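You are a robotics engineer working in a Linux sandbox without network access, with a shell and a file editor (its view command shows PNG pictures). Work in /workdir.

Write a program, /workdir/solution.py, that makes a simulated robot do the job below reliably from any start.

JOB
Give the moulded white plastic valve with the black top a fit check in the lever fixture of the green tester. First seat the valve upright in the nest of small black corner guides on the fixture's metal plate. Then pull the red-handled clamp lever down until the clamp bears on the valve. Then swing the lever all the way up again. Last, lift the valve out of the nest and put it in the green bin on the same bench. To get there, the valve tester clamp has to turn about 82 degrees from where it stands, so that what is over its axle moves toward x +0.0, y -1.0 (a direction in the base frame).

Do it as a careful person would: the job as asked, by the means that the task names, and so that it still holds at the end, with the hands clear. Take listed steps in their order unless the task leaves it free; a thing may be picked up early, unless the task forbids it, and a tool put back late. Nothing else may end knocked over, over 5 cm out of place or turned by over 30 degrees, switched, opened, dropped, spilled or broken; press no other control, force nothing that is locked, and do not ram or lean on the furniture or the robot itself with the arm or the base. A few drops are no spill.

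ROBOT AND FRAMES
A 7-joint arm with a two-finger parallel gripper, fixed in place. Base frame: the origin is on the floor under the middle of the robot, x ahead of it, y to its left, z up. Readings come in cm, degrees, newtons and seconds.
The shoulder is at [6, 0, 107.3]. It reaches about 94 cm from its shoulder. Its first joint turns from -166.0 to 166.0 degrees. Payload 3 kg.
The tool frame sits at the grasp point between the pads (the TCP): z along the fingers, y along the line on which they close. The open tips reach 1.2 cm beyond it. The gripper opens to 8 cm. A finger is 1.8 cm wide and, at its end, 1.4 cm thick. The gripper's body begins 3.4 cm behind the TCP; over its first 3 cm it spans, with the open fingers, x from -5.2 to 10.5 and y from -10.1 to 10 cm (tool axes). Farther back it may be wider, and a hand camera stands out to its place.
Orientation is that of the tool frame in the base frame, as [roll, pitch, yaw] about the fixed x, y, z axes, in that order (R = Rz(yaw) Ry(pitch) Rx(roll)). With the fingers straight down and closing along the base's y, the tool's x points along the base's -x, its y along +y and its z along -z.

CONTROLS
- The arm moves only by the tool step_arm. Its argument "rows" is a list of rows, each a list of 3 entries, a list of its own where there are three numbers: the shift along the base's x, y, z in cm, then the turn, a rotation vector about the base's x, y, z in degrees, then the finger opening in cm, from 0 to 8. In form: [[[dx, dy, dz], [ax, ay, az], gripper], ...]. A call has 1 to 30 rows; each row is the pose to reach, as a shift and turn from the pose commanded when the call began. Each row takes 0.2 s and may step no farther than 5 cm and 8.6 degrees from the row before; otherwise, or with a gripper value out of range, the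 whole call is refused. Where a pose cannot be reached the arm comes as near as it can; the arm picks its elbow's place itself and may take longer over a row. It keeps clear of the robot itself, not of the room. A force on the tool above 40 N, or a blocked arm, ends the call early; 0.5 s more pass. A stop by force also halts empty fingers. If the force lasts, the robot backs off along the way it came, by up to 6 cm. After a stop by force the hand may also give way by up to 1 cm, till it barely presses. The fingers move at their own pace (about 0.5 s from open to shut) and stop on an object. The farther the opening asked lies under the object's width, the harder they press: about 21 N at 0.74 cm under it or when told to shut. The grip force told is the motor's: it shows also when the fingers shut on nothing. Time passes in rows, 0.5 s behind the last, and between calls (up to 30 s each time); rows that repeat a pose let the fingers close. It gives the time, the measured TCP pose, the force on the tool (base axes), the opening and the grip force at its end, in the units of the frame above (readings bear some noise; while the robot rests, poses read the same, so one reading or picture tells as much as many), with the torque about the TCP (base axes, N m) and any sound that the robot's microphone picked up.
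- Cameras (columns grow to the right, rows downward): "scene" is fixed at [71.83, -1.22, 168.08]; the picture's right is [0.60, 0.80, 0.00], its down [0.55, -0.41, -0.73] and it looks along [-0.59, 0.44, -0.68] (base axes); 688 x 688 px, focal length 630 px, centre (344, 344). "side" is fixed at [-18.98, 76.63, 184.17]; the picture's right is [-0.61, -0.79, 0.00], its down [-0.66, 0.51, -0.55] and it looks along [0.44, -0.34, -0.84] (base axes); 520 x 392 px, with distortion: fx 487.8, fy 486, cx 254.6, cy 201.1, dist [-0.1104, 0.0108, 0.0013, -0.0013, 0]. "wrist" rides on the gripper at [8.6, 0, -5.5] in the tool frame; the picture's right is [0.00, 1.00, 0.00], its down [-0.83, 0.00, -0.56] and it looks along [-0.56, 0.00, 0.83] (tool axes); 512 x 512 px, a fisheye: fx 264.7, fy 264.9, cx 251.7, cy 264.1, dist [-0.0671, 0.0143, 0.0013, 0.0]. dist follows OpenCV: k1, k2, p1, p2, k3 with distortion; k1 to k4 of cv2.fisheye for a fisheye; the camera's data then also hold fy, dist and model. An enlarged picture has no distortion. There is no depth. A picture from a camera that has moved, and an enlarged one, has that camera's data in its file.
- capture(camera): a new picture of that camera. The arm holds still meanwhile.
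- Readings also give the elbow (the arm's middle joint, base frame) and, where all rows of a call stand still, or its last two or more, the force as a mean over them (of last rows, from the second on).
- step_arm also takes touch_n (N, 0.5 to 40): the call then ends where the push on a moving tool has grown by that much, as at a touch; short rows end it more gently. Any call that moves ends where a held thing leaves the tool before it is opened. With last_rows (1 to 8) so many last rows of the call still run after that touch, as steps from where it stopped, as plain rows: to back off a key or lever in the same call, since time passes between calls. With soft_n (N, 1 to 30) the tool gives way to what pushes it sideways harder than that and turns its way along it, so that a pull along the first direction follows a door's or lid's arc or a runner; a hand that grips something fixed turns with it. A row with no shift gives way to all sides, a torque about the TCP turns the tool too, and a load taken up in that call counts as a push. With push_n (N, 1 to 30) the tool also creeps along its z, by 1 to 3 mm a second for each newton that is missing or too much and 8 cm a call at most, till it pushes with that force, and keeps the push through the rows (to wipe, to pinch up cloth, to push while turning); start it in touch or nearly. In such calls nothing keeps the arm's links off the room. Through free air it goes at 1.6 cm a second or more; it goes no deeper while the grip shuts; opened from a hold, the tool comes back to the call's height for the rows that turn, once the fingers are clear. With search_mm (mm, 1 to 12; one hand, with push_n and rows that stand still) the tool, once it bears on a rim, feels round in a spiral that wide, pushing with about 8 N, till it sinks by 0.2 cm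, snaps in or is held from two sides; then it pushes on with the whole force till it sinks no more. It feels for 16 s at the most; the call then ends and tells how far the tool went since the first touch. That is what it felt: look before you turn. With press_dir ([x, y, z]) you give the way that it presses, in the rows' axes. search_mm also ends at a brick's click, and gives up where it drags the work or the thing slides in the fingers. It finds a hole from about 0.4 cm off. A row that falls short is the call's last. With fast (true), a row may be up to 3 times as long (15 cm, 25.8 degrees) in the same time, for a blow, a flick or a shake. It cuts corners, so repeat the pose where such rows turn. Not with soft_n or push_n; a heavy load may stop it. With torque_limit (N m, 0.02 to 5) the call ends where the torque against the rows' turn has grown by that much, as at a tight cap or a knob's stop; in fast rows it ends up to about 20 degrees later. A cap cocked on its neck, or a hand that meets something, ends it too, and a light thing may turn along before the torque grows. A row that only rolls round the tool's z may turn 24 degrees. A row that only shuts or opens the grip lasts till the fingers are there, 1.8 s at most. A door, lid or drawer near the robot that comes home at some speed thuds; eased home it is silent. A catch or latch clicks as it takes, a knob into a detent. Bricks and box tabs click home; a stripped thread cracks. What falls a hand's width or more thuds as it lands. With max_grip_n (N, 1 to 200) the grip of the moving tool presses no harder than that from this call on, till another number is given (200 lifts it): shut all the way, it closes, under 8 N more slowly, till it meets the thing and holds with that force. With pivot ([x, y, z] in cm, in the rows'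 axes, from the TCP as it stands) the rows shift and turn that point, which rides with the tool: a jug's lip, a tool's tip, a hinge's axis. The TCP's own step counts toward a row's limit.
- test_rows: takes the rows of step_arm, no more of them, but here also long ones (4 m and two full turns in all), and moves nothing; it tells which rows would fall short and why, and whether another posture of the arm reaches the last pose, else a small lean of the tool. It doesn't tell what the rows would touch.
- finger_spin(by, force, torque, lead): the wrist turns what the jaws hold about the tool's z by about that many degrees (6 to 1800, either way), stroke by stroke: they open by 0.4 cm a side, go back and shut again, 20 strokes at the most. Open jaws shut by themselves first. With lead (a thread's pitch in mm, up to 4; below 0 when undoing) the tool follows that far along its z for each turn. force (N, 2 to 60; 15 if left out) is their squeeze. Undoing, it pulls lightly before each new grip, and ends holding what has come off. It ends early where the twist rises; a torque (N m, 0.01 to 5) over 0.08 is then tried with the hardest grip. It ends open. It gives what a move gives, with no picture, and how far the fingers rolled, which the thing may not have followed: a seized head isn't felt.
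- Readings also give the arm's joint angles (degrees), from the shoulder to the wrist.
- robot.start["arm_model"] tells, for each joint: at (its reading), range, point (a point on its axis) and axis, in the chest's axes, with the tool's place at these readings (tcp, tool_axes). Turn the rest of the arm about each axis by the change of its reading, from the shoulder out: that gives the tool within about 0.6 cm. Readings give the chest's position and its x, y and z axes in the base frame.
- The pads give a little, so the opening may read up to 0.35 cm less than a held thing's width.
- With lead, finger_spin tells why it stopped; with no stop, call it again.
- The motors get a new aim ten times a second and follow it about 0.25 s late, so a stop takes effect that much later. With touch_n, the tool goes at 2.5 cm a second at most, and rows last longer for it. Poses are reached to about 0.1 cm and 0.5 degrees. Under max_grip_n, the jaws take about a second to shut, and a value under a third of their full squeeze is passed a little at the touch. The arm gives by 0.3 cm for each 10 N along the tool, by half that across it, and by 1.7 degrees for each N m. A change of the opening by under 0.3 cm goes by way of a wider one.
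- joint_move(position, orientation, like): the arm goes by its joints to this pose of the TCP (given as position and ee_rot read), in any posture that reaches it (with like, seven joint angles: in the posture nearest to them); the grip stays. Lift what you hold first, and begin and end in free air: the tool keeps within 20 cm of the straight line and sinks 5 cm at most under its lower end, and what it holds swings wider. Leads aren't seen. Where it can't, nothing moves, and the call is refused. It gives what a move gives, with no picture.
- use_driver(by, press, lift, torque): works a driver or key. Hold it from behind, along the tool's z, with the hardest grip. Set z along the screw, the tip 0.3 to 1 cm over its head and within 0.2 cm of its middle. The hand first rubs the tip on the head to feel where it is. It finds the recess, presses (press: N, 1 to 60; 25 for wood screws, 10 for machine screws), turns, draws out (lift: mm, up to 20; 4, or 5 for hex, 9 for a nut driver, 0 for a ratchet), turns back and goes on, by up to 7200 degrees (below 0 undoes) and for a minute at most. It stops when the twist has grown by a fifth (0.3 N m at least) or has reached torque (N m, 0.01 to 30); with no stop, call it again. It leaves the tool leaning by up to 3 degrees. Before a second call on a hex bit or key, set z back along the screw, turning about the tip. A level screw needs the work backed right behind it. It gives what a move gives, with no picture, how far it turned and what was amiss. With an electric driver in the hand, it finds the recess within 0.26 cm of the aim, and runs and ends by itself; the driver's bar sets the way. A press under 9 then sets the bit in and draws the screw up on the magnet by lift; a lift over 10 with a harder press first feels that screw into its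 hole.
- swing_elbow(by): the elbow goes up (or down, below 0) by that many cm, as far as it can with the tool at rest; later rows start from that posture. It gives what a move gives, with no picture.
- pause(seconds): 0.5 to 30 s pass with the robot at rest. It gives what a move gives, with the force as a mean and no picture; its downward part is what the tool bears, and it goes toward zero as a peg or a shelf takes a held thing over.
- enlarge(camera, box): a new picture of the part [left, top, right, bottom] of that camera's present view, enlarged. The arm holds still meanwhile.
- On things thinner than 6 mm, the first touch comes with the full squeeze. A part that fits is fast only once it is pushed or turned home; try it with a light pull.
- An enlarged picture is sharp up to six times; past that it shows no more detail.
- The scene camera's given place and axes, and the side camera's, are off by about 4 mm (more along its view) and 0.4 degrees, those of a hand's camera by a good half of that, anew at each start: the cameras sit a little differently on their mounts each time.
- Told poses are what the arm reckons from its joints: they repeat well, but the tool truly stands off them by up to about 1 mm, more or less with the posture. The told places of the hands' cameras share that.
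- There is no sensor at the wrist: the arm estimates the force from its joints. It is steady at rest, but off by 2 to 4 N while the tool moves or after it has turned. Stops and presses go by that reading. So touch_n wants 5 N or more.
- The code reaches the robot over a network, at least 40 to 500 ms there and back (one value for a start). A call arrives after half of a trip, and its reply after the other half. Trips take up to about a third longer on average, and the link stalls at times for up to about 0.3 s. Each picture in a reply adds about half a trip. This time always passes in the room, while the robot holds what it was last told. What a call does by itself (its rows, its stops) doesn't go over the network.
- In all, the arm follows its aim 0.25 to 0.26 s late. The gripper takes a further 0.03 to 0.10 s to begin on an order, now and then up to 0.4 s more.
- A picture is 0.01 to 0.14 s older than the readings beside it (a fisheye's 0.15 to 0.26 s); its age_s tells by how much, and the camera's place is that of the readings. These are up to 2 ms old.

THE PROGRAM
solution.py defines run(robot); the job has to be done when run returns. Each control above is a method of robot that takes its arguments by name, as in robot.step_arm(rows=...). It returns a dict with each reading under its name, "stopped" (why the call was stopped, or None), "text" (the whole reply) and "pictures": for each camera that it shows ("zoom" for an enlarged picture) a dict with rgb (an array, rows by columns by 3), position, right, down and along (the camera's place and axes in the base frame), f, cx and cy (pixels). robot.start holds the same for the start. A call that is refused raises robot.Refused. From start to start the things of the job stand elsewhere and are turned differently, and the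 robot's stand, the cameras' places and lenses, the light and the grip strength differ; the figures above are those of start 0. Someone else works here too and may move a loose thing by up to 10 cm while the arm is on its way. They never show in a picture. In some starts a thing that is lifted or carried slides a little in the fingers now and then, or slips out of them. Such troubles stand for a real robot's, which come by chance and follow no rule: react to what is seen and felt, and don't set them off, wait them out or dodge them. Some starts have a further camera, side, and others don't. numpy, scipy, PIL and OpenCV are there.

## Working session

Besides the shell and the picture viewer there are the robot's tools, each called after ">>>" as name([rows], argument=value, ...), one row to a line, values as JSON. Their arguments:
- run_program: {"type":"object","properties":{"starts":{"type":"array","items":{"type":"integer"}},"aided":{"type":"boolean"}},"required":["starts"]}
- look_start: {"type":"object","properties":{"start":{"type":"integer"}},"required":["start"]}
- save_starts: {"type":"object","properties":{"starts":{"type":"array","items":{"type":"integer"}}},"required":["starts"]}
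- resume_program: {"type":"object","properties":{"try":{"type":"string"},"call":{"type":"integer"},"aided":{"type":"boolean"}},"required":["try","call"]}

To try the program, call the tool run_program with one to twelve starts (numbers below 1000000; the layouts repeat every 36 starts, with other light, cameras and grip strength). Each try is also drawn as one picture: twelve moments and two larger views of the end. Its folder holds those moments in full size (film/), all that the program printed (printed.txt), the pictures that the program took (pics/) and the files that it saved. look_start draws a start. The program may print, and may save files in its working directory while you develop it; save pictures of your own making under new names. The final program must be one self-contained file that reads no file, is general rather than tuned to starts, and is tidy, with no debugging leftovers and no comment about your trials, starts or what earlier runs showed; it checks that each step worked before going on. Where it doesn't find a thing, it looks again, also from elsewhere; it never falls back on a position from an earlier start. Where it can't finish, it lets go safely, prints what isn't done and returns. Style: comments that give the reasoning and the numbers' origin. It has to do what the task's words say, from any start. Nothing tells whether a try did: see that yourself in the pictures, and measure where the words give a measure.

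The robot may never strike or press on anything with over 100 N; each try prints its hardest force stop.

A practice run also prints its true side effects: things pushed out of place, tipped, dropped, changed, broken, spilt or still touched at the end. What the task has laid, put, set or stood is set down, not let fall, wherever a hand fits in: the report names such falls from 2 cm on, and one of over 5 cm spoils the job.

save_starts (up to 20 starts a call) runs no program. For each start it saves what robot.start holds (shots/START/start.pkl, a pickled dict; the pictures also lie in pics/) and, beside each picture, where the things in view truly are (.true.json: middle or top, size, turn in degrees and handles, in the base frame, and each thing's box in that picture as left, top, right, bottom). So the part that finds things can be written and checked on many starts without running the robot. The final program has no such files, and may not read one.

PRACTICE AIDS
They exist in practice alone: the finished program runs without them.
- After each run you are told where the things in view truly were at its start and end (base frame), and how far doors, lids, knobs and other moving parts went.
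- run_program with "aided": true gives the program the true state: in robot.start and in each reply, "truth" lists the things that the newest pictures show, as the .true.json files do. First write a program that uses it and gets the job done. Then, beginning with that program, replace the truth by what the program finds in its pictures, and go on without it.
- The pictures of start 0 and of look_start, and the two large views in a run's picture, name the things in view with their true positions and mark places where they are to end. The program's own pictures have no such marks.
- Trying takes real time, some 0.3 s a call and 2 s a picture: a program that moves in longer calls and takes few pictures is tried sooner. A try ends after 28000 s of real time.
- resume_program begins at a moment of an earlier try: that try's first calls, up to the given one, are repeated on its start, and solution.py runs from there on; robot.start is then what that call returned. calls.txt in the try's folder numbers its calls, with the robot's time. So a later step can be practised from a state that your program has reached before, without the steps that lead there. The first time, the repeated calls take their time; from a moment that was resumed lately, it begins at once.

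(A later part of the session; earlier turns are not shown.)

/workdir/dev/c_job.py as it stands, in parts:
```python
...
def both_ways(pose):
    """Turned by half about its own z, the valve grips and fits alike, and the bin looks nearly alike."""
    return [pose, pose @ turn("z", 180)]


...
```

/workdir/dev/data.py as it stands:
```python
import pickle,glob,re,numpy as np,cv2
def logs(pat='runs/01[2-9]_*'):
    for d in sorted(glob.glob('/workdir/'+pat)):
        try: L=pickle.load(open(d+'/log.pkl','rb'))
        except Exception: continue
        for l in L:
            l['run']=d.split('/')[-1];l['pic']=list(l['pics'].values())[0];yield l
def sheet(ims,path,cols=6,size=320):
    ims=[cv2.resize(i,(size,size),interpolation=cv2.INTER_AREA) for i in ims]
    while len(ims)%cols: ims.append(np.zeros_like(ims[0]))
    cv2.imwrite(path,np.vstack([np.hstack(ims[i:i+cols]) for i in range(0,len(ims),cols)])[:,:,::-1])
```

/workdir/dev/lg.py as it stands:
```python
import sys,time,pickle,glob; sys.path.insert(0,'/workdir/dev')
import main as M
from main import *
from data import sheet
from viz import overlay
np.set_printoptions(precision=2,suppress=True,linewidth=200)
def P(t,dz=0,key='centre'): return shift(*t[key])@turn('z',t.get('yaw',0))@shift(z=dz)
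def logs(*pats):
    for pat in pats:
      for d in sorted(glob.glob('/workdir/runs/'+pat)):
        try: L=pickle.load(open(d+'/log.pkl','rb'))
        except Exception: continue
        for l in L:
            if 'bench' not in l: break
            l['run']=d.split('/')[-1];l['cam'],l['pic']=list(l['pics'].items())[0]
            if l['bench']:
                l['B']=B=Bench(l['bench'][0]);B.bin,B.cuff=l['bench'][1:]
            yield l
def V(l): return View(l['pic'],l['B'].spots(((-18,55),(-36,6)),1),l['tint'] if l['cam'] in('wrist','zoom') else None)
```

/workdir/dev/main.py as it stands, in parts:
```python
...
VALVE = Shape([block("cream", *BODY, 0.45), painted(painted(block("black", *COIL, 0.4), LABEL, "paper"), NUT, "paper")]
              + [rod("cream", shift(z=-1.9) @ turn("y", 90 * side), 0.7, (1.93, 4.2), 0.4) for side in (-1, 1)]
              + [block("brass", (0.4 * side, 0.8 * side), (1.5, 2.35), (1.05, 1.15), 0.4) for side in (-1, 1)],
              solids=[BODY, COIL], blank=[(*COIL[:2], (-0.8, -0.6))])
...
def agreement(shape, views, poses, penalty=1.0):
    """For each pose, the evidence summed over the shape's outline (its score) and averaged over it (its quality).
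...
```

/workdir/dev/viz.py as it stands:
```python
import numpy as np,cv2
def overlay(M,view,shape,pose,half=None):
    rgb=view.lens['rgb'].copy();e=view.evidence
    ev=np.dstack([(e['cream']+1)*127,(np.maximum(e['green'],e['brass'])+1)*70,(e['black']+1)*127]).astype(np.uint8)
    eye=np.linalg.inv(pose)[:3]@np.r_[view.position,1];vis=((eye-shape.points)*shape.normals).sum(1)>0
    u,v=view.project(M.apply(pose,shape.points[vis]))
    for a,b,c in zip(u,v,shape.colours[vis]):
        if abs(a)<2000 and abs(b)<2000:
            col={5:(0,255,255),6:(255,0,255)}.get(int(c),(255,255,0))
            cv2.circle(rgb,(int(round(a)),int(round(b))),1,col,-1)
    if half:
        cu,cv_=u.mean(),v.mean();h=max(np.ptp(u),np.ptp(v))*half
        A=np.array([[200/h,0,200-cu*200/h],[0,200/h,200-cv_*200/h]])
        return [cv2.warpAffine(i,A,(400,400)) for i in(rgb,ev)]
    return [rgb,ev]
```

>>> run_program(starts=[25,26,1,3,7,8,9,10,11,14,15,16], aided=true)

```text
start 25: the program ran to its end; ended at 190 s after 103 calls; force stops 0; side effects: none; picture: runs/019_start25/film.png
truly, at the start (base frame, cm): solenoid valve middle [3.4, 38.0, 88.3], turned -164.0 degrees; valve tester nest top [15.0, 63.0, 87.0], turned 0.0 degrees; valve tester clamp middle [15.0, 69.5, 106.8], turned to 85.0 degrees (shut -3.0, open 85.0); parts bin middle [35.6, 40.1, 88.0], turned -150.0 degrees; hose cuff middle [1.0, 31.8, 87.7], turned 90.0 degrees; cable offcut middle [-41.0, 34.1, 85.4]; cable offcut middle [-41.0, 41.0, 85.4]
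truly, at the end (base frame, cm): solenoid valve middle [35.4, 40.0, 88.6], turned 150.0 degrees; valve tester nest top [15.0, 63.0, 87.0], turned 0.0 degrees; valve tester clamp middle [15.0, 69.5, 106.8], turned to 85.0 degrees (shut -3.0, open 85.0); parts bin middle [35.6, 40.1, 88.0], turned -150.0 degrees; valve tester power switch middle [31.7, 54.9, 95.0], turned to 90.0 degrees (shut 0.0, open 90.0); valve tester air dial middle [39.5, 54.9, 95.0], turned to 0.0 degrees (shut 0.0, open 120.0); valve tester start button middle [47.3, 55.4, 95.0], slid to -0.0 (shut 0.0, open 0.4); valve tester right sealing cup middle [22.0, 63.0, 88.7], slid to -0.0 (shut 0.0, open 2.6); hose cuff middle [1.0, 31.8, 87.7], turned 90.0 degrees; valve tester left sealing cup middle [8.0, 63.0, 88.7], slid to -0.0 (shut 0.0, open 2.6)
truly, parts that move: valve tester clamp turns from -3 (shut) to 85 (open) degrees: 85 at the start, -0.7 to 85 on the way, 85 at the end; valve tester power switch turns from 0 (shut) to 90 (open) degrees: 90 at the start, 90 to 90 on the way, 90 at the end; valve tester air dial turns from 0 (shut) to 120 (open) degrees: 0 at the start, 0 to 0 on the way, 0 at the end; valve tester right sealing cup slides from 0 (shut) to 26 (open) mm: -0 at the start, -0 to -0 on the way, -0 at the end; valve tester start button slides from 0 (shut) to 4 (open) mm: -0 at the start, -0 to -0 on the way, -0 at the end; valve tester left sealing cup slides from 0 (shut) to 26 (open) mm: -0 at the start, -0 to -0 on the way, -0 at the end; valve bench middle drawer slides from 0 (shut) to 382 (open) mm: 0 at the start, 0 to 0 on the way, 0 at the end

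start 26: the program ran to its end; ended at 227 s after 124 calls; force stops 0; side effects: none; picture: runs/019_start26/film.png
truly, at the start (base frame, cm): solenoid valve middle [14.6, 30.1, 88.3], turned -129.0 degrees; valve tester nest top [20.0, 63.0, 87.0], turned 0.0 degrees; valve tester clamp middle [20.0, 69.5, 106.8], turned to 85.0 degrees (shut -3.0, open 85.0); parts bin middle [68.9, 45.9, 88.0], turned 150.0 degrees
truly, at the end (base frame, cm): solenoid valve middle [68.9, 46.2, 88.6], turned 90.0 degrees; valve tester nest top [20.0, 63.0, 87.0], turned 0.0 degrees; valve tester clamp middle [20.0, 69.5, 106.8], turned to 85.0 degrees (shut -3.0, open 85.0); parts bin middle [68.9, 45.9, 88.0], turned 150.0 degrees; valve tester start button middle [52.3, 55.4, 95.0], slid to -0.0 (shut 0.0, open 0.4); valve tester air dial middle [44.5, 54.9, 95.0], turned to 0.0 degrees (shut 0.0, open 120.0); valve tester power switch middle [36.7, 54.9, 95.0], turned to 90.0 degrees (shut 0.0, open 90.0); valve tester right sealing cup middle [27.0, 63.0, 88.7], slid to -0.0 (shut 0.0, open 2.6)
truly, parts that move: valve tester clamp turns from -3 (shut) to 85 (open) degrees: 85 at the start, -0.7 to 85 on the way, 85 at the end; valve tester power switch turns from 0 (shut) to 90 (open) degrees: 90 at the start, 90 to 90 on the way, 90 at the end; valve tester air dial turns from 0 (shut) to 120 (open) degrees: 0 at the start, 0 to 0 on the way, 0 at the end; valve tester start button slides from 0 (shut) to 4 (open) mm: -0 at the start, -0 to -0 on the way, -0 at the end; valve tester right sealing cup slides from 0 (shut) to 26 (open) mm: -0 at the start, -0 to -0 on the way, -0 at the end; valve tester left sealing cup slides from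 0 (shut) to 26 (open) mm: -0 at the start, -0 to -0 on the way, -0 at the end; valve bench top drawer slides from 0 (shut) to 382 (open) mm: 0 at the start, 0 to 0 on the way, 0 at the end; valve bench middle drawer slides from 0 (shut) to 382 (open) mm: 0 at the start, 0 to 0 on the way, 0 at the end
  176 held [0.8, 0.92] fit [ 0.2 -0.1  1.7] side 180 lean 22 a true [ 0.5 -0.   1.5] 0 tcp [ 42.  -25.4  10.4]  ADOPTED
  204 valve [0.18, 0.18] None 
  204 valve [-0.35, -0.35] None 
  204 valve [-0.29, -0.17] None 
  212 loose [0.47, 0.47, 0.9, 0.9] bin [ 48.4 -17.   -2. ] yaw 150 tilt 0 err [-0.4  0.4] 0 cuff [-21.9 -27.9] MOVED
  212 valve [0.05, 0.05] None 
  212 valve [0.12, 0.17] None 
  212 valve [0.3, 0.32] None 
  225 loose [0.86, 0.87, 0.9, 0.9] bin [ 48.8 -17.3  -2. ] yaw 149 tilt 0 err [0.  0.1] -0 cuff [ -7.3 -25.3] MOVED

start 1: the program ran to its end; ended at 228 s after 139 calls; force stops 0; side effects: none; picture: runs/019_start1/film.png
truly, at the start (base frame, cm): solenoid valve middle [24.0, 29.7, 88.3], turned 29.0 degrees; valve tester nest top [20.0, 63.0, 87.0], turned 0.0 degrees; valve tester clamp middle [20.0, 69.5, 106.8], turned to 85.0 degrees (shut -3.0, open 85.0); parts bin middle [68.7, 43.9, 88.0], turned -123.0 degrees
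truly, at the end (base frame, cm): solenoid valve middle [69.0, 44.7, 88.6], turned 57.0 degrees; valve tester nest top [20.0, 63.0, 87.0], turned 0.0 degrees; valve tester clamp middle [20.0, 69.5, 106.8], turned to 85.0 degrees (shut -3.0, open 85.0); parts bin middle [68.7, 43.9, 88.0], turned -123.0 degrees; valve tester power switch middle [36.7, 54.9, 95.0], turned to 90.0 degrees (shut 0.0, open 90.0); valve tester air dial middle [44.5, 54.9, 95.0], turned to 0.0 degrees (shut 0.0, open 120.0); hose cuff middle [17.7, 38.0, 87.7], turned 90.0 degrees; valve tester start button middle [52.3, 55.4, 95.0], slid to -0.0 (shut 0.0, open 0.4); valve tester left sealing cup middle [13.0, 63.0, 88.7], slid to -0.0 (shut 0.0, open 2.6)
truly, parts that move: valve tester clamp turns from -3 (shut) to 85 (open) degrees: 85 at the start, -0.7 to 85 on the way, 85 at the end; valve tester power switch turns from 0 (shut) to 90 (open) degrees: 90 at the start, 90 to 90 on the way, 90 at the end; valve tester air dial turns from 0 (shut) to 120 (open) degrees: 0 at the start, 0 to 0 on the way, 0 at the end; valve tester right sealing cup slides from 0 (shut) to 26 (open) mm: -0 at the start, -0 to -0 on the way, -0 at the end; valve tester start button slides from 0 (shut) to 4 (open) mm: -0 at the start, -0 to -0 on the way, -0 at the end; valve tester left sealing cup slides from 0 (shut) to 26 (open) mm: -0 at the start, -0 to -0 on the way, -0 at the end; valve bench top drawer slides from 0 (shut) to 382 (open) mm: 0 at the start, 0 to 0 on the way, 0 at the end; valve bench middle drawer slides from 0 (shut) to 382 (open) mm: 0 at the start, 0 to 0 on the way, 0 at the end
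   19 loose [0.81, 0.81, 0.77, 0.77] bin [ 47.8 -19.6  -2. ] yaw -123 tilt 0 err [-1.1 -0.9] 0 cuff [ -2.3 -24.9] MOVED
   38 carry False 3.18 [ -7.7 -33.2   6.5] ya [-0.4 -2.1 -1.6]
  164 valve [0.09, 0.18] None 
  164 pick False 5.18
  201 loose [0.03, 0.0] bin [ 40.1 -19.5  -2. ] yaw -120 tilt 0 err [-8.7 -0.9] 3 cuff [ -2.2 -25. ] MOVED
  201 loose [0.96, 0.19] bin [ 48.9 -18.3  -2. ] yaw -123 tilt 0 err [0.1 0.4] 0 cuff [ -2.2 -25. ] MOVED
  227 loose [0.71, 0.71, 0.75, 0.76] bin [ 47.8 -19.8  -2. ] yaw -123 tilt 0 err [-1.  -1.1] -0 cuff [ -2.3 -25. ] MOVED

start 3: the program ran to its end; ended at 222 s after 105 calls; force stops 0; side effects: none; picture: runs/019_start3/film.png
truly, at the start (base frame, cm): solenoid valve middle [7.4, 29.6, 88.3], turned 97.0 degrees; valve tester nest top [15.0, 63.0, 87.0], turned 0.0 degrees; valve tester clamp middle [15.0, 69.5, 106.8], turned to 85.0 degrees (shut -3.0, open 85.0); parts bin middle [56.9, 42.7, 88.0], turned -75.0 degrees; water strainer middle [28.4, 82.2, 148.5], turned -3.0 degrees; parts bin middle [9.7, 88.5, 149.2], turned -1.0 degrees; valve tester power switch middle [31.7, 54.9, 95.0], turned to 90.0 degrees (shut 0.0, open 90.0); valve tester left sealing cup middle [8.0, 63.0, 88.7], slid to -0.0 (shut 0.0, open 2.6); water strainer middle [28.6, 88.5, 148.5], turned 1.0 degrees; parts bin middle [28.6, 88.5, 149.2], turned -2.0 degrees
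truly, at the end (base frame, cm): solenoid valve middle [56.8, 42.5, 88.6], turned 164.0 degrees; valve tester nest top [15.0, 63.0, 87.0], turned 0.0 degrees; valve tester clamp middle [15.0, 69.5, 106.8], turned to 85.0 degrees (shut -3.0, open 85.0); parts bin middle [56.9, 42.7, 88.0], turned -75.0 degrees; valve tester power switch middle [31.7, 54.9, 95.0], turned to 90.0 degrees (shut 0.0, open 90.0); valve tester air dial middle [39.5, 54.9, 95.0], turned to 0.0 degrees (shut 0.0, open 120.0); hose cuff middle [5.9, 38.0, 87.7], turned 90.0 degrees; valve tester start button middle [47.3, 55.4, 95.0], slid to -0.0 (shut 0.0, open 0.4); valve tester left sealing cup middle [8.0, 63.0, 88.7], slid to -0.0 (shut 0.0, open 2.6)
truly, parts that move: valve tester clamp turns from -3 (shut) to 85 (open) degrees: 85 at the start, -0.7 to 85 on the way, 85 at the end; valve tester power switch turns from 0 (shut) to 90 (open) degrees: 90 at the start, 90 to 90 on the way, 90 at the end; valve tester left sealing cup slides from 0 (shut) to 26 (open) mm: -0 at the start, -0 to -0 on the way, -0 at the end; valve tester air dial turns from 0 (shut) to 120 (open) degrees: 0 at the start, 0 to 0 on the way, 0 at the end; valve tester start button slides from 0 (shut) to 4 (open) mm: -0 at the start, -0 to -0 on the way, -0 at the end; valve tester right sealing cup slides from 0 (shut) to 26 (open) mm: -0 at the start, -0 to -0 on the way, -0 at the end; valve bench top drawer slides from 0 (shut) to 382 (open) mm: 0 at the start, 0 to 0 on the way, 0 at the end; valve bench middle drawer slides from 0 (shut) to 382 (open) mm: 0 at the start, 0 to 0 on the way, 0 at the end

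start 7: the program ran to its end; ended at 183 s after 95 calls; force stops 0; side effects: none; picture: runs/019_start7/film.png
truly, at the start (base frame, cm): solenoid valve middle [11.2, 43.1, 88.3], turned -31.0 degrees; valve tester nest top [15.0, 63.0, 87.0], turned 0.0 degrees; valve tester clamp middle [15.0, 69.5, 106.8], turned to 85.0 degrees (shut -3.0, open 85.0); parts bin middle [47.4, 43.9, 88.0], turned -9.0 degrees; valve tester left sealing cup middle [8.0, 63.0, 88.7], slid to -0.0 (shut 0.0, open 2.6); valve tester power switch middle [31.7, 54.9, 95.0], turned to 90.0 degrees (shut 0.0, open 90.0); hose cuff middle [1.0, 32.4, 87.7], turned 90.0 degrees; parts bin middle [9.7, 88.5, 149.2], turned -1.0 degrees
truly, at the end (base frame, cm): solenoid valve middle [46.8, 44.2, 88.6], turned -8.0 degrees; valve tester nest top [15.0, 63.0, 87.0], turned 0.0 degrees; valve tester clamp middle [15.0, 69.5, 106.8], turned to 85.0 degrees (shut -3.0, open 85.0); parts bin middle [47.4, 43.9, 88.0], turned -9.0 degrees; valve tester power switch middle [31.7, 54.9, 95.0], turned to 90.0 degrees (shut 0.0, open 90.0); valve tester air dial middle [39.5, 54.9, 95.0], turned to 0.0 degrees (shut 0.0, open 120.0); valve tester start button middle [47.3, 55.4, 95.0], slid to -0.0 (shut 0.0, open 0.4); valve tester right sealing cup middle [22.0, 63.0, 88.7], slid to -0.0 (shut 0.0, open 2.6); hose cuff middle [1.0, 32.4, 87.7], turned 90.0 degrees; valve tester left sealing cup middle [8.0, 63.0, 88.7], slid to -0.0 (shut 0.0, open 2.6)
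truly, parts that move: valve tester clamp turns from -3 (shut) to 85 (open) degrees: 85 at the start, -0.7 to 85 on the way, 85 at the end; valve tester left sealing cup slides from 0 (shut) to 26 (open) mm: -0 at the start, -0 to -0 on the way, -0 at the end; valve tester power switch turns from 0 (shut) to 90 (open) degrees: 90 at the start, 90 to 90 on the way, 90 at the end; valve tester air dial turns from 0 (shut) to 120 (open) degrees: 0 at the start, 0 to 0 on the way, 0 at the end; valve tester start button slides from 0 (shut) to 4 (open) mm: -0 at the start, -0 to -0 on the way, -0 at the end; valve tester right sealing cup slides from 0 (shut) to 26 (open) mm: -0 at the start, -0 to -0 on the way, -0 at the end; valve bench top drawer slides from 0 (shut) to 382 (open) mm: 0 at the start, 0 to 0 on the way, 0 at the end; valve bench middle drawer slides from 0 (shut) to 382 (open) mm: 0 at the start, 0 to 0 on the way, 0 at the end

start 8: the program ran to its end; ended at 221 s after 117 calls; force stops 0; side effects: none; picture: runs/019_start8/film.png
truly, at the start (base frame, cm): solenoid valve middle [32.8, 30.6, 88.3], turned -148.0 degrees; valve tester nest top [25.0, 63.0, 87.0], turned 0.0 degrees; valve tester clamp middle [25.0, 69.5, 106.8], turned to 85.0 degrees (shut -3.0, open 85.0); parts bin middle [56.4, 41.1, 88.0], turned 43.0 degrees; valve tester power switch middle [41.7, 54.9, 95.0], turned to 90.0 degrees (shut 0.0, open 90.0); hose cuff middle [16.2, 38.0, 87.7], turned 90.0 degrees; valve tester air dial middle [49.5, 54.9, 95.0], turned to 0.0 degrees (shut 0.0, open 120.0)
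truly, at the end (base frame, cm): solenoid valve middle [55.6, 40.7, 88.6], turned 142.0 degrees; valve tester nest top [25.0, 63.0, 87.0], turned 0.0 degrees; valve tester clamp middle [25.0, 69.5, 106.8], turned to 85.0 degrees (shut -3.0, open 85.0); parts bin middle [56.4, 41.1, 88.0], turned 43.0 degrees; valve tester power switch middle [41.7, 54.9, 95.0], turned to 90.0 degrees (shut 0.0, open 90.0); valve tester air dial middle [49.5, 54.9, 95.0], turned to 0.0 degrees (shut 0.0, open 120.0); hose cuff middle [16.2, 38.0, 87.7], turned 90.0 degrees; valve tester start button middle [57.3, 55.4, 95.0], slid to -0.0 (shut 0.0, open 0.4); valve tester right sealing cup middle [32.0, 63.0, 88.7], slid to -0.0 (shut 0.0, open 2.6); valve tester left sealing cup middle [18.0, 63.0, 88.7], slid to -0.0 (shut 0.0, open 2.6)
truly, parts that move: valve tester clamp turns from -3 (shut) to 85 (open) degrees: 85 at the start, -0.7 to 85 on the way, 85 at the end; valve tester power switch turns from 0 (shut) to 90 (open) degrees: 90 at the start, 90 to 90 on the way, 90 at the end; valve tester air dial turns from 0 (shut) to 120 (open) degrees: 0 at the start, 0 to 0 on the way, 0 at the end; valve tester start button slides from 0 (shut) to 4 (open) mm: -0 at the start, -0 to -0 on the way, -0 at the end; valve tester right sealing cup slides from 0 (shut) to 26 (open) mm: -0 at the start, -0 to -0 on the way, -0 at the end; valve tester left sealing cup slides from 0 (shut) to 26 (open) mm: -0 at the start, -0 to -0 on the way, -0 at the end; valve bench top drawer slides from 0 (shut) to 382 (open) mm: 0 at the start, 0 to 0 on the way, 0 at the end; valve bench middle drawer slides from 0 (shut) to 382 (open) mm: 0 at the start, 0 to 0 on the way, 0 at the end
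  157 carry False 0.00 [-0.  -0.3  8.7] yaw - [ 1.4 -1.6  1.4]

start 9: the program ran to its end; ended at 227 s after 113 calls; force stops 0; side effects: none; picture: runs/019_start9/film.png
truly, at the start (base frame, cm): solenoid valve middle [41.8, -9.2, 88.3], turned 119.0 degrees; valve tester nest top [63.0, -20.0, 87.0], turned -90.0 degrees; valve tester clamp middle [69.5, -20.0, 106.8], turned to 85.0 degrees (shut -3.0, open 85.0); parts bin middle [32.8, -54.6, 88.0], turned 177.0 degrees; parts bin middle [88.5, -14.7, 149.2], turned -91.0 degrees
truly, at the end (base frame, cm): solenoid valve middle [32.6, -54.7, 88.6], turned 56.0 degrees; valve tester nest top [63.0, -20.0, 87.0], turned -90.0 degrees; valve tester clamp middle [69.4, -20.0, 106.8], turned to 85.0 degrees (shut -3.0, open 85.0); parts bin middle [32.8, -54.6, 88.0], turned 178.0 degrees; valve tester power switch middle [54.9, -36.7, 95.0], turned to 90.0 degrees (shut 0.0, open 90.0); valve tester air dial middle [54.9, -44.5, 95.0], turned to 0.0 degrees (shut 0.0, open 120.0); valve tester start button middle [55.4, -52.3, 95.0], slid to -0.0 (shut 0.0, open 0.4); valve tester right sealing cup middle [63.0, -27.0, 88.7], slid to -0.0 (shut 0.0, open 2.6); hose cuff middle [32.2, -6.0, 87.7], turned 0.0 degrees; valve tester left sealing cup middle [63.0, -13.0, 88.7], slid to -0.0 (shut 0.0, open 2.6)
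truly, parts that move: valve tester clamp turns from -3 (shut) to 85 (open) degrees: 85 at the start, -0.7 to 85 on the way, 85 at the end; valve tester power switch turns from 0 (shut) to 90 (open) degrees: 90 at the start, 90 to 90 on the way, 90 at the end; valve tester air dial turns from 0 (shut) to 120 (open) degrees: 0 at the start, 0 to 0 on the way, 0 at the end; valve tester right sealing cup slides from 0 (shut) to 26 (open) mm: -0 at the start, -0 to -0 on the way, -0 at the end; valve tester left sealing cup slides from 0 (shut) to 26 (open) mm: -0 at the start, -0 to -0 on the way, -0 at the end; valve tester start button slides from 0 (shut) to 4 (open) mm: -0 at the start, -0 to -0 on the way, -0 at the end; valve bench top drawer slides from 0 (shut) to 382 (open) mm: 0 at the start, 0 to 0 on the way, 0 at the end; valve bench middle drawer slides from 0 (shut) to 382 (open) mm: 0 at the start, 0 to 0 on the way, 0 at the end
  139 valve [-0.31, -0.35] None 
  139 pick False 5.18
  165 STOP stopped in row 3: the held thing left the tool; the commande [ 54.5 -19.6  95. ]
  167 pick False 5.16

start 10: the program ran to its end; ended at 176 s after 102 calls; force stops 0; side effects: none; picture: runs/019_start10/film.png
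truly, at the start (base frame, cm): solenoid valve middle [15.7, 40.0, 88.3], turned -112.0 degrees; valve tester nest top [20.0, 68.0, 87.0], turned 0.0 degrees; valve tester clamp middle [20.0, 74.5, 106.8], turned to 85.0 degrees (shut -3.0, open 85.0); parts bin middle [56.9, 44.7, 88.0], turned -170.0 degrees; hose cuff middle [2.9, 43.0, 87.7], turned 90.0 degrees; cable offcut middle [-36.0, 46.0, 85.4]
truly, at the end (base frame, cm): solenoid valve middle [56.9, 44.8, 88.6], turned 130.0 degrees; valve tester nest top [20.0, 68.0, 87.0], turned 0.0 degrees; valve tester clamp middle [20.0, 74.5, 106.8], turned to 85.0 degrees (shut -3.0, open 85.0); parts bin middle [56.9, 44.7, 88.0], turned -170.0 degrees; valve tester power switch middle [36.7, 59.9, 95.0], turned to 90.0 degrees (shut 0.0, open 90.0); valve tester air dial middle [44.5, 59.9, 95.0], turned to 0.0 degrees (shut 0.0, open 120.0); valve tester start button middle [52.3, 60.4, 95.0], slid to -0.0 (shut 0.0, open 0.4); valve tester right sealing cup middle [27.0, 68.0, 88.7], slid to -0.0 (shut 0.0, open 2.6); valve tester left sealing cup middle [13.0, 68.0, 88.7], slid to -0.0 (shut 0.0, open 2.6); hose cuff middle [2.9, 43.0, 87.7], turned 90.0 degrees
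truly, parts that move: valve tester clamp turns from -3 (shut) to 85 (open) degrees: 85 at the start, -0.7 to 85 on the way, 85 at the end; valve tester power switch turns from 0 (shut) to 90 (open) degrees: 90 at the start, 90 to 90 on the way, 90 at the end; valve tester left sealing cup slides from 0 (shut) to 26 (open) mm: -0 at the start, -0 to -0 on the way, -0 at the end; valve tester right sealing cup slides from 0 (shut) to 26 (open) mm: -0 at the start, -0 to -0 on the way, -0 at the end; valve tester air dial turns from 0 (shut) to 120 (open) degrees: 0 at the start, 0 to 0 on the way, 0 at the end; valve tester start button slides from 0 (shut) to 4 (open) mm: -0 at the start, -0 to -0 on the way, -0 at the end
   93 SHORT [ 94.   6. -18. 128.  17.  24. -27.]  [-0.   0.4  0.6]

start 11: the program ran to its end; ended at 65 s after 62 calls; force stops 0; side effects: none; picture: runs/019_start11/film.png
truly, at the start (base frame, cm): solenoid valve middle [28.7, 32.9, 88.3], turned 174.0 degrees; valve tester nest top [20.0, 68.0, 87.0], turned 0.0 degrees; valve tester clamp middle [20.0, 74.5, 106.8], turned to 85.0 degrees (shut -3.0, open 85.0); parts bin middle [53.0, 42.2, 88.0], turned -72.0 degrees; hose cuff middle [14.8, 43.0, 87.7], turned 90.0 degrees
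truly, at the end (base frame, cm): solenoid valve middle [35.6, 35.1, 88.3], turned 169.0 degrees; valve tester nest top [20.0, 68.0, 87.0], turned 0.0 degrees; valve tester clamp middle [20.0, 74.5, 106.8], turned to 85.0 degrees (shut -3.0, open 85.0); parts bin middle [53.0, 42.2, 88.0], turned -72.0 degrees; hose cuff middle [14.8, 43.0, 87.7], turned 90.0 degrees; valve tester power switch middle [36.7, 59.9, 95.0], turned to 90.0 degrees (shut 0.0, open 90.0); valve tester air dial middle [44.5, 59.9, 95.0], turned to 0.0 degrees (shut 0.0, open 120.0); valve bench top drawer middle [31.0, 52.3, 67.3], slid to 0.0 (shut 0.0, open 38.2); valve tester right sealing cup middle [27.0, 68.0, 88.7], slid to -0.0 (shut 0.0, open 2.6); valve tester start button middle [52.3, 60.4, 95.0], slid to -0.0 (shut 0.0, open 0.4); valve tester left sealing cup middle [13.0, 68.0, 88.7], slid to -0.0 (shut 0.0, open 2.6)
truly, parts that move: valve tester clamp turns from -3 (shut) to 85 (open) degrees: 85 at the start, 85 to 85 on the way, 85 at the end; valve tester power switch turns from 0 (shut) to 90 (open) degrees: 90 at the start, 90 to 90 on the way, 90 at the end; valve tester air dial turns from 0 (shut) to 120 (open) degrees: 0 at the start, 0 to 0 on the way, 0 at the end; valve tester left sealing cup slides from 0 (shut) to 26 (open) mm: -0 at the start, -0 to -0 on the way, -0 at the end; valve tester right sealing cup slides from 0 (shut) to 26 (open) mm: -0 at the start, -0 to -0 on the way, -0 at the end; valve tester start button slides from 0 (shut) to 4 (open) mm: -0 at the start, -0 to -0 on the way, -0 at the end; valve bench top drawer slides from 0 (shut) to 382 (open) mm: 0 at the start, 0 to 0 on the way, 0 at the end; valve bench middle drawer slides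 from 0 (shut) to 382 (open) mm: 0 at the start, 0 to 0 on the way, 0 at the end
   21 loose [0.96, 0.96, 0.77, 0.77] bin [ 33.1 -26.3  -2. ] yaw -72 tilt 0 err [0.2 0.4] 0 cuff [ -5.5 -25.4] MOVED
   21 valve [0.23, 0.34] [  4.5 -37.9   2.4] yaw 98 tilt 62 err [-4.1 -2.2] -76
   21 grasp False 2
   21 grasp ('side -90 lean -48 at [0.  0.  1.5]', 0) 120
   36 pick False 5.20
   49 carry False 0.00 [  8.4 -35.9   6. ] ya [0.1 1.6 0.1]
   64 valve [0.43, 0.51] [ 15.9 -31.4  -0.4] yaw -13 tilt 90 err [0.4 2.2] -1
   64 pick False 5.25
   64 grasp False 2
   64 grasp False 120
Stopped: the valve lies where the hand cannot take it. Not done: seat the valve in the nest; pull the clamp down on it; swing the lever up; put the valve in the bin.

start 14: the program ran to its end; ended at 243 s after 126 calls; force stops 0; side effects: none; picture: runs/019_start14/film.png
truly, at the start (base frame, cm): solenoid valve middle [17.3, 29.1, 88.3], turned 15.0 degrees; valve tester nest top [20.0, 63.0, 87.0], turned 0.0 degrees; valve tester clamp middle [20.0, 69.5, 106.8], turned to 85.0 degrees (shut -3.0, open 85.0); parts bin middle [56.3, 43.6, 88.0], turned 57.0 degrees
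truly, at the end (base frame, cm): solenoid valve middle [17.3, 29.1, 88.3], turned 15.0 degrees; valve tester nest top [20.0, 63.0, 87.0], turned 0.0 degrees; valve tester clamp middle [20.0, 69.5, 106.8], turned to 85.0 degrees (shut -3.0, open 85.0); parts bin middle [56.3, 43.6, 88.0], turned 57.0 degrees; hose cuff middle [6.0, 34.6, 87.7], turned 90.0 degrees; valve tester power switch middle [36.7, 54.9, 95.0], turned to 90.0 degrees (shut 0.0, open 90.0); valve tester left sealing cup middle [13.0, 63.0, 88.7], slid to -0.0 (shut 0.0, open 2.6); valve tester air dial middle [44.5, 54.9, 95.0], turned to 0.0 degrees (shut 0.0, open 120.0); valve bench top drawer middle [31.0, 47.3, 67.3], slid to 0.0 (shut 0.0, open 38.2)
truly, parts that move: valve tester clamp turns from -3 (shut) to 85 (open) degrees: 85 at the start, 85 to 85 on the way, 85 at the end; valve tester power switch turns from 0 (shut) to 90 (open) degrees: 90 at the start, 90 to 90 on the way, 90 at the end; valve tester air dial turns from 0 (shut) to 120 (open) degrees: 0 at the start, 0 to 0 on the way, 0 at the end; valve tester left sealing cup slides from 0 (shut) to 26 (open) mm: -0 at the start, -0 to -0 on the way, -0 at the end; valve tester start button slides from 0 (shut) to 4 (open) mm: -0 at the start, -0 to -0 on the way, -0 at the end; valve bench top drawer slides from 0 (shut) to 382 (open) mm: 0 at the start, 0 to 0 on the way, 0 at the end; valve tester right sealing cup slides from 0 (shut) to 26 (open) mm: -0 at the start, -0 to -0 on the way, -0 at the end
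   33 SHORT [109. -59. -64. 174. -60.  48.  -4.]  [-0.4  1.1 -4.5]
   35 pick False 5.20
   51 SHORT [109. -61. -63. 174. -60.  50.  -3.]  [-0.3  1.3 -5. ]
   54 pick False 5.20
   70 SHORT [109. -62. -64. 174. -60.  51.  -3.]  [-0.3  1.3 -5. ]
   72 pick False 5.20
   89 SHORT [109. -61. -64. 174. -60.  50.  -4.]  [-0.3  1.2 -4.8]
   91 pick False 5.20
  108 SHORT [109. -60. -64. 174. -60.  49.  -4.]  [-0.3  1.2 -4.7]
  110 pick False 5.20
  127 SHORT [109. -58. -64. 174. -60.  46.  -4.]  [-0.3  1.  -4.1]
  129 pick False 5.20
  146 SHORT [109. -58. -64. 174. -60.  47.  -4.]  [-0.3  1.1 -4.2]
  148 pick False 5.20
  165 SHORT [109. -61. -64. 174. -60.  50.  -4.]  [-0.3  1.3 -4.8]
  167 pick False 5.20
  184 SHORT [109. -60. -64. 174. -60.  49.  -5.]  [-0.4  1.2 -4.6]
  186 pick False 5.20
  203 SHORT [109. -60. -65. 173. -60.  49.  -4.]  [-0.3  1.1 -4.5]
  205 pick False 5.20
  222 SHORT [109. -59. -64. 174. -60.  48.  -4.]  [-0.3  1.1 -4.4]
  224 pick False 5.20
  241 SHORT [109. -61. -64. 174. -60.  50.  -4.]  [-0.3  1.2 -4.8]
  243 pick False 5.20
Stopped: the valve did not get there. Not done: seat the valve in the nest; pull the clamp down on it; swing the lever up; put the valve in the bin.

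start 15: the program ran to its end; ended at 177 s after 100 calls; force stops 0; side effects: none; picture: runs/019_start15/film.png
truly, at the start (base frame, cm): solenoid valve middle [22.3, 33.7, 88.3], turned -82.0 degrees; valve tester nest top [20.0, 63.0, 87.0], turned 0.0 degrees; valve tester clamp middle [20.0, 69.5, 106.8], turned to 85.0 degrees (shut -3.0, open 85.0); parts bin middle [41.3, 40.3, 88.0], turned -173.0 degrees; valve tester power switch middle [36.7, 54.9, 95.0], turned to 90.0 degrees (shut 0.0, open 90.0); valve tester air dial middle [44.5, 54.9, 95.0], turned to 0.0 degrees (shut 0.0, open 120.0); water strainer middle [33.4, 82.2, 148.5], turned -3.0 degrees; valve tester start button middle [52.3, 55.4, 95.0], slid to -0.0 (shut 0.0, open 0.4)
truly, at the end (base frame, cm): solenoid valve middle [41.5, 40.1, 88.6], turned -54.0 degrees; valve tester nest top [20.0, 63.0, 87.0], turned 0.0 degrees; valve tester clamp middle [20.0, 69.5, 106.8], turned to 85.0 degrees (shut -3.0, open 85.0); parts bin middle [41.3, 40.3, 88.0], turned -173.0 degrees; valve tester power switch middle [36.7, 54.9, 95.0], turned to 90.0 degrees (shut 0.0, open 90.0); valve tester air dial middle [44.5, 54.9, 95.0], turned to 0.0 degrees (shut 0.0, open 120.0); valve tester start button middle [52.3, 55.4, 95.0], slid to -0.0 (shut 0.0, open 0.4); valve tester right sealing cup middle [27.0, 63.0, 88.7], slid to -0.0 (shut 0.0, open 2.6); hose cuff middle [6.0, 32.9, 87.7], turned 90.0 degrees; valve tester left sealing cup middle [13.0, 63.0, 88.7], slid to -0.0 (shut 0.0, open 2.6)
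truly, parts that move: valve tester clamp turns from -3 (shut) to 85 (open) degrees: 85 at the start, -0.7 to 85 on the way, 85 at the end; valve tester power switch turns from 0 (shut) to 90 (open) degrees: 90 at the start, 90 to 90 on the way, 90 at the end; valve tester air dial turns from 0 (shut) to 120 (open) degrees: 0 at the start, 0 to 0 on the way, 0 at the end; valve tester start button slides from 0 (shut) to 4 (open) mm: -0 at the start, -0 to -0 on the way, -0 at the end; valve tester right sealing cup slides from 0 (shut) to 26 (open) mm: -0 at the start, -0 to -0 on the way, -0 at the end; valve tester left sealing cup slides from 0 (shut) to 26 (open) mm: -0 at the start, -0 to -0 on the way, -0 at the end; valve bench top drawer slides from 0 (shut) to 382 (open) mm: 0 at the start, 0 to 0 on the way, 0 at the end; valve bench middle drawer slides from 0 (shut) to 382 (open) mm: 0 at the start, 0 to 0 on the way, 0 at the end

start 16: the program ran to its end; ended at 175 s after 94 calls; force stops 0; side effects: none; picture: runs/019_start16/film.png
truly, at the start (base frame, cm): solenoid valve middle [18.9, 33.0, 88.3], turned 178.0 degrees; valve tester nest top [25.0, 63.0, 87.0], turned 0.0 degrees; valve tester clamp middle [25.0, 69.5, 106.8], turned to 85.0 degrees (shut -3.0, open 85.0); parts bin middle [43.5, 38.8, 88.0], turned -164.0 degrees
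truly, at the end (base frame, cm): solenoid valve middle [43.1, 38.9, 88.6], turned 136.0 degrees; valve tester nest top [25.0, 63.0, 87.0], turned 0.0 degrees; valve tester clamp middle [25.0, 69.5, 106.8], turned to 85.0 degrees (shut -3.0, open 85.0); parts bin middle [43.5, 38.8, 88.0], turned -164.0 degrees; valve tester power switch middle [41.7, 54.9, 95.0], turned to 90.0 degrees (shut 0.0, open 90.0); valve tester air dial middle [49.5, 54.9, 95.0], turned to 0.0 degrees (shut 0.0, open 120.0); valve tester start button middle [57.3, 55.4, 95.0], slid to -0.0 (shut 0.0, open 0.4); valve tester left sealing cup middle [18.0, 63.0, 88.7], slid to -0.0 (shut 0.0, open 2.6); hose cuff middle [7.1, 38.0, 87.7], turned 90.0 degrees
truly, parts that move: valve tester clamp turns from -3 (shut) to 85 (open) degrees: 85 at the start, -0.7 to 85 on the way, 85 at the end; valve tester power switch turns from 0 (shut) to 90 (open) degrees: 90 at the start, 90 to 90 on the way, 90 at the end; valve tester air dial turns from 0 (shut) to 120 (open) degrees: 0 at the start, 0 to 0 on the way, 0 at the end; valve tester start button slides from 0 (shut) to 4 (open) mm: -0 at the start, -0 to -0 on the way, -0 at the end; valve tester right sealing cup slides from 0 (shut) to 26 (open) mm: -0 at the start, -0 to -0 on the way, -0 at the end; valve tester left sealing cup slides from 0 (shut) to 26 (open) mm: -0 at the start, -0 to -0 on the way, -0 at the end; valve bench top drawer slides from 0 (shut) to 382 (open) mm: 0 at the start, 0 to 0 on the way, 0 at the end; valve bench middle drawer slides from 0 (shut) to 382 (open) mm: 0 at the start, 0 to 0 on the way, 0 at the end
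```

```bash
cd /workdir; for s in 11; do echo == $s; grep -v "  arc" runs/019_start$s/trace.txt | cut -c1-170 | uniq -f1 | awk '!(/short/ && c++>4)' | head -40; done; echo == 14; head -16 runs/019_start14/trace.txt | cut -c1-170; echo == 1; grep -v "  arc" runs/019_start1/trace.txt | cut -c1-170 | awk '!(/short/ && c++>8)' | head -70
```

```text
== 11
   10 loose [0.95, 0.95, 0.79, 0.79] bin [ 34.6 -24.3  -2. ] yaw -70 tilt 0 err [0.1 0.4] 0 cuff [-20.8 -23. ] 
   10 joints [ 78. -11. -11. 113.  -2.  78. -20.]
   10 nest [0.24] err [-0.3  0.8] -1
   16 nest [0.59] err [-0.2  0.6] 0
   21 loose [0.96, 0.96, 0.77, 0.77] bin [ 33.1 -26.3  -2. ] yaw -72 tilt 0 err [0.2 0.4] 0 cuff [ -5.5 -25.4] MOVED
   21 joints [ 80.  -9. -14. 111.  -2.  78. -24.]
   21 valve [0.23, 0.34] [  4.5 -37.9   2.4] yaw 98 tilt 62 err [-4.1 -2.2] -76
   21   short row 3, 4, 5, 6, 7, 8, 9, 10 (row 3: the arm would meet the robot's body; short by 8.4 cm and 27.0 degrees; ano
   21   short row 3, 4, 5, 6, 7, 8, 9, 10 (row 3: the arm would meet the robot's body; short by 8.6 cm and 28.0 degrees; ano
   21   short row 3, 4, 5 (row 3: joint 4 at its end (1 is at the shoulder); short by 2.6 cm and 8.0 degrees; another postur
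   21   short row 3, 4, 5 (row 3: joint 4 at its end (1 is at the shoulder); short by 3.1 cm and 9.0 degrees; another postur
   21 grasp False 2
   21   short row 3, 4, 5 (row 3: joint 4 at its end (1 is at the shoulder); short by 2.6 cm and 8.0 degrees; another postur
   21 grasp ('side -90 lean -48 at [0.  0.  1.5]', 0) 120
   36 valve [0.82, 0.8] [  8.8 -35.1   1.3] yaw 178 tilt 0 err [0.1 0.7] 4
   36 pick False 5.20
   36 grasp ('side 180 lean 14 at [0.  0.  1.5]', 32) 2
   41 valve [0.73, 0.76] [  8.3 -35.4   1.3] yaw 174 tilt 0 err [-0.3  0.4] 0
   49 pick True 0.00
   49 carry False 0.00 [  8.4 -35.9   6. ] ya [0.1 1.6 0.1]
   56 loose [0.95, 0.95, 0.76, 0.76] bin [ 33.1 -26.3  -2. ] yaw -73 tilt 0 err [0.1 0.4] -0 cuff [ -5.5 -25.4] 
   56 joints [ 94. -10. -27. 111.  -4.  78. -22.]
   56 valve [0.49, 0.49] [  8.4 -35.8   1.3] yaw 169 tilt 0 err [-0.1  0.1] -0
   56 grasp ('side 180 lean 14 at [0.  0.  1.5]', 24) 2
   64 valve [0.43, 0.51] [ 15.9 -31.4  -0.4] yaw -13 tilt 90 err [0.4 2.2] -1
   64 pick False 5.25
   64 grasp False 2
   64 grasp False 120
   64 cpu 12.56
== 14
   10 loose [0.94, 0.94, 0.87, 0.87] bin [ 36.7 -18.8  -2. ] yaw 59 tilt 0 err [0.2 0.3] 1 cuff [-13.9 -29.4] 
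   10 joints [ 95. -20. -28. 120.  -9.  78. -18.]
   10 nest [0.22] err [-0.3  0.5] -1
   16 nest [0.61] err [-0.1  0.3] 0
   21 loose [0.93, 0.93, 0.88, 0.88] bin [ 36.5 -19.5  -2. ] yaw 57 tilt 0 err [0.2 0.3] 1 cuff [-14.4 -28.7] 
   21 joints [ 95. -19. -28. 119.  -9.  79. -20.]
   21 valve [0.7, 0.71] [ -3.  -34.3   1.3] yaw 16 tilt 0 err [-0.3 -0.1] 1
   21 grasp ('side -0 lean 14 at [0.  0.  1.5]', 37) 2
   29 valve [0.92, 0.93] [ -2.9 -33.9   1.3] yaw 16 tilt 0 err [-0.1  0.2] 1
   33 SHORT [109. -59. -64. 174. -60.  48.  -4.]  [-0.4  1.1 -4.5]
   35 pick False 5.20
   40 loose [0.93, 0.94, 0.87, 0.87] bin [ 36.5 -19.4  -2. ] yaw 58 tilt 0 err [0.2 0.4] 1 cuff [-14.5 -28.7] 
   40 joints [132. -34. -55. 118. -27.  85.  -5.]
   40 valve [0.7, 0.7] [ -3.  -34.3   1.3] yaw 16 tilt 0 err [-0.2 -0.1] 1
   40 grasp ('side -0 lean 14 at [0.  0.  1.5]', 37) 2
   48 valve [0.92, 0.93] [ -2.9 -33.9   1.3] yaw 15 tilt 0 err [-0.1  0.2] 0
== 1
    9 loose [0.8, 0.8, 0.8, 0.8] bin [ 49.1 -17.3  -2. ] yaw -120 tilt 0 err [-1.1 -1. ] -0 cuff [-20.3 -27.5] 
    9 joints [ 93. -21. -25. 121.  -9.  78. -15.]
    9 nest [0.48] err [-0.3 -0.7] -0
   14 nest [0.62] err [-0.2 -0.5] 0
   19 loose [0.81, 0.81, 0.77, 0.77] bin [ 47.8 -19.6  -2. ] yaw -123 tilt 0 err [-1.1 -0.9] 0 cuff [ -2.3 -24.9] MOVED
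   19 joints [ 93. -21. -27. 120.  -9.  78. -21.]
   19 valve [0.88, 0.89] [  3.8 -33.2   1.3] yaw 29 tilt 0 err [-0.4 -0.4] -0
   19 grasp ('side -0 lean 14 at [0.  0.  1.5]', 60) 2
   26 valve [0.81, 0.8] [  4.  -33.    1.3] yaw 29 tilt 0 err [-0.2 -0.2] 1
   35 pick True 3.18
   38 held [0.89, 0.92] fit [0.2 0.1 1.7] side -0 lean 17 at true [0.1 0.  1.5] 0 tcp [ -7.7 -33.2   6.5]  
   38   short row 1 (row 1: the arm would meet the robot's body; short by 14.7 cm and 10.0 degrees; another posture of the a
   38 carry False 3.18 [ -7.7 -33.2   6.5] ya [-0.4 -2.1 -1.6]
   38   short row 1 (row 1: the arm would meet the robot's body; short by 12.3 cm and 42.0 degrees; another posture of the a
   38   short row 1 (row 1: the arm would meet the robot's body; short by 17.1 cm and 21.0 degrees; another posture of the a
   38   short row 1 (row 1: the arm would meet the robot's body; short by 6.2 cm and 12.0 degrees; another posture of the ar
   44 held [0.87, 0.93] fit [0.3 0.  1.7] side -0 lean 19 at true [0.2 0.  1.5] 0 tcp [  3.9 -33.    6.3]  
   48 held [0.9, 0.89] fit [ 0.6 -0.   1.2] side -0 lean 13 at true [0.1 0.1 1.4] 0 tcp [ 10.  -23.    6.1]  
   53 held [0.89, 0.9] fit [ 0.4 -0.   1.5] side -0 lean 15 at true [0.2 0.1 1.4] 0 tcp [  2.8 -21.4   6.1]  
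   58 carry True 3.18 [  3.  -20.9   2.7] ya [-0.7 -0.7  0.4]
   61 grasp ('side -0 lean 14 at [0.  0.  1.5]', -8) 2
   61 valve [0.7, 0.7] [  2.9 -21.1   1.3] yaw -29 tilt 0 err [-0.1 -0.3] 1
   69 pick True 3.18
   72 held [0.87, 0.89] fit [0.3 0.  1.5] side -0 lean 16 at true [0.1 0.1 1.6] 0 tcp [ -4.  -14.7   7. ]  
   77 held [0.88, 0.89] fit [ 0.3 -0.   1.5] side -0 lean 15 at true [0.1 0.1 1.4] 0 tcp [-0.  -0.5  8. ] yaw 
   82 carry True 3.18 [-0.   0.1  4.7] yaw - [-0.7 -0.6  0.9]
   88 valve [0.83, 0.83] [-0.2 -0.1  3.3] yaw -2 tilt 0 err [-0.  -0.5] -2
   88 seated True
   93 lever 85.00 85.00
  122 swing True -2.02 [ 0.1 -7.6 12.3] 2.18 [-30. -10. 108. 141.  44.  20. -50.]
  143 swing True 85.30 [  2.   -0.3 -10.2] 2.18 [-45. -23. 115. 102.  41.  44. -37.]
  146 lever 90.00 85.00
  151 valve [0.83, 0.84] [-0.2 -0.1  3.3] yaw -2 tilt 0 err [-0.1 -0.4] -2
  151 seated True
  157 loose [0.81, 0.81, 0.75, 0.75] bin [ 47.9 -19.7  -2. ] yaw -122 tilt 0 err [-1. -1.] 1 cuff [ -2.2 -25. ] 
  157 joints [  4. -29.  47. 120.  21.  82. -46.]
  157 grasp ('side -0 lean 14 at [0.  0.  1.5]', 10) 54
  164 valve [0.09, 0.18] None 
  164 pick False 5.18
  172 loose [0.82, 0.82, 0.75, 0.75] bin [ 48.1 -19.4  -2. ] yaw -120 tilt 0 err [-0.8 -0.8] 3 cuff [ -2.2 -25. ] 
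  172 joints [  6. -28.  45. 120.  20.  81. -46.]
  172 valve [0.71, 0.72] [ 0.9 -8.1  3.3] yaw 1 tilt 0 err [-0.2 -0.7] -1
  172 grasp ('side -90 lean 14 at [0.  0.  1.5]', -74) 54
  181 valve [0.8, 0.81] [ 0.9 -7.6  3.3] yaw 3 tilt 0 err [-0.2 -0.1] 1
  188 pick True 3.00
  191 held [0.85, 0.85] fit [ 0.5 -0.1  1.5] side -90 lean 26 a true [0.  0.1 1.6] 0 tcp [  7.5 -16.9   7.8]  
  196 held [0.87, 0.84] fit [ 0.7 -0.   1.4] side -90 lean 26 a true [-0.   0.2  1.7] 0 tcp [ 14.8 -26.3   7.4]  
  201 held [0.84, 0.84] fit [ 0.7 -0.   1.3] side -90 lean 25 a true [-0.1  0.1  1.6] 0 tcp [ 26.6 -27.3   7. ]  
  201 loose [0.03, 0.0] bin [ 40.1 -19.5  -2. ] yaw -120 tilt 0 err [-8.7 -0.9] 3 cuff [ -2.2 -25. ] MOVED
  201 loose [0.96, 0.19] bin [ 48.9 -18.3  -2. ] yaw -123 tilt 0 err [0.1 0.4] 0 cuff [ -2.2 -25. ] MOVED
  206 held [0.83, 0.88] fit [0.6 0.  1.5] side -90 lean 27 a true [-0.1  0.   1.5] 0 tcp [ 38.2 -27.9   7.2]  
  211 held [0.83, 0.8] fit [0.6 0.1 1.5] side -90 lean 28 a true [-0.1 -0.   1.5] 0 tcp [ 48.7 -18.8   6.3]  
  216 carry True 3.00 [ 48.9 -18.2   3. ] ya [ 1.1 -0.3  2.6]
  227 loose [0.71, 0.71, 0.75, 0.76] bin [ 47.8 -19.8  -2. ] yaw -123 tilt 0 err [-1.  -1.1] -0 cuff [ -2.3 -25. ] MOVED
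  227 joints [-74.  24. 143. 120. -14.  80. -16.]
  227 valve [0.51, 0.51] [ 48.4 -18.2   1.6] yaw 57 tilt 0 err [-0.7 -0.4] 0
  227 binned True
  227 cpu 38.70
```

```bash
cd /workdir/dev && cat > e13.py <<'E'
from lg import *
ims=[]
want={'019_start11':(21,30,32,33,34,35,36,64),'019_start1':(164,),'019_start9':(139,),'019_start26':(204,)}
for l in logs('019_start11','019_start1','019_start9','019_start26'):
    if l['tag']=='sight_valve' and round(l['clock']) in want[l['run']] and len(ims)<16:
        t=l['T']['solenoid valve'];print(l['run'],l['clock'],t['centre'],t['tilt'],agreement(VALVE,[V(l)],both_ways(P(t)))[1])
        ims+=overlay(M,V(l),VALVE,P(t))
sheet(ims,'/workdir/o.png',4,330)
E
python e13.py
```

```text
019_start11 21.2 [28.7, 32.9, 88.3] 0 [0.23 0.22]
019_start11 35.5 [28.7, 32.9, 88.3] 0 [0.45 0.47]
019_start11 64.5 [35.6, 35.1, 88.3] 0 [0.44 0.38]
019_start1 164.2 [20.9, 55.0, 90.3] 0 [-0.23 -0.33]
019_start9 139.1 [54.5, -19.6, 90.3] 0 [0.81 0.82]
019_start26 203.5 [68.9, 46.2, 88.6] 0 [0.09 0.06]
019_start26 203.5 [68.9, 46.2, 88.6] 0 [0.06 0.04]
019_start26 203.5 [68.9, 46.2, 88.6] 0 [0. 0.]
```

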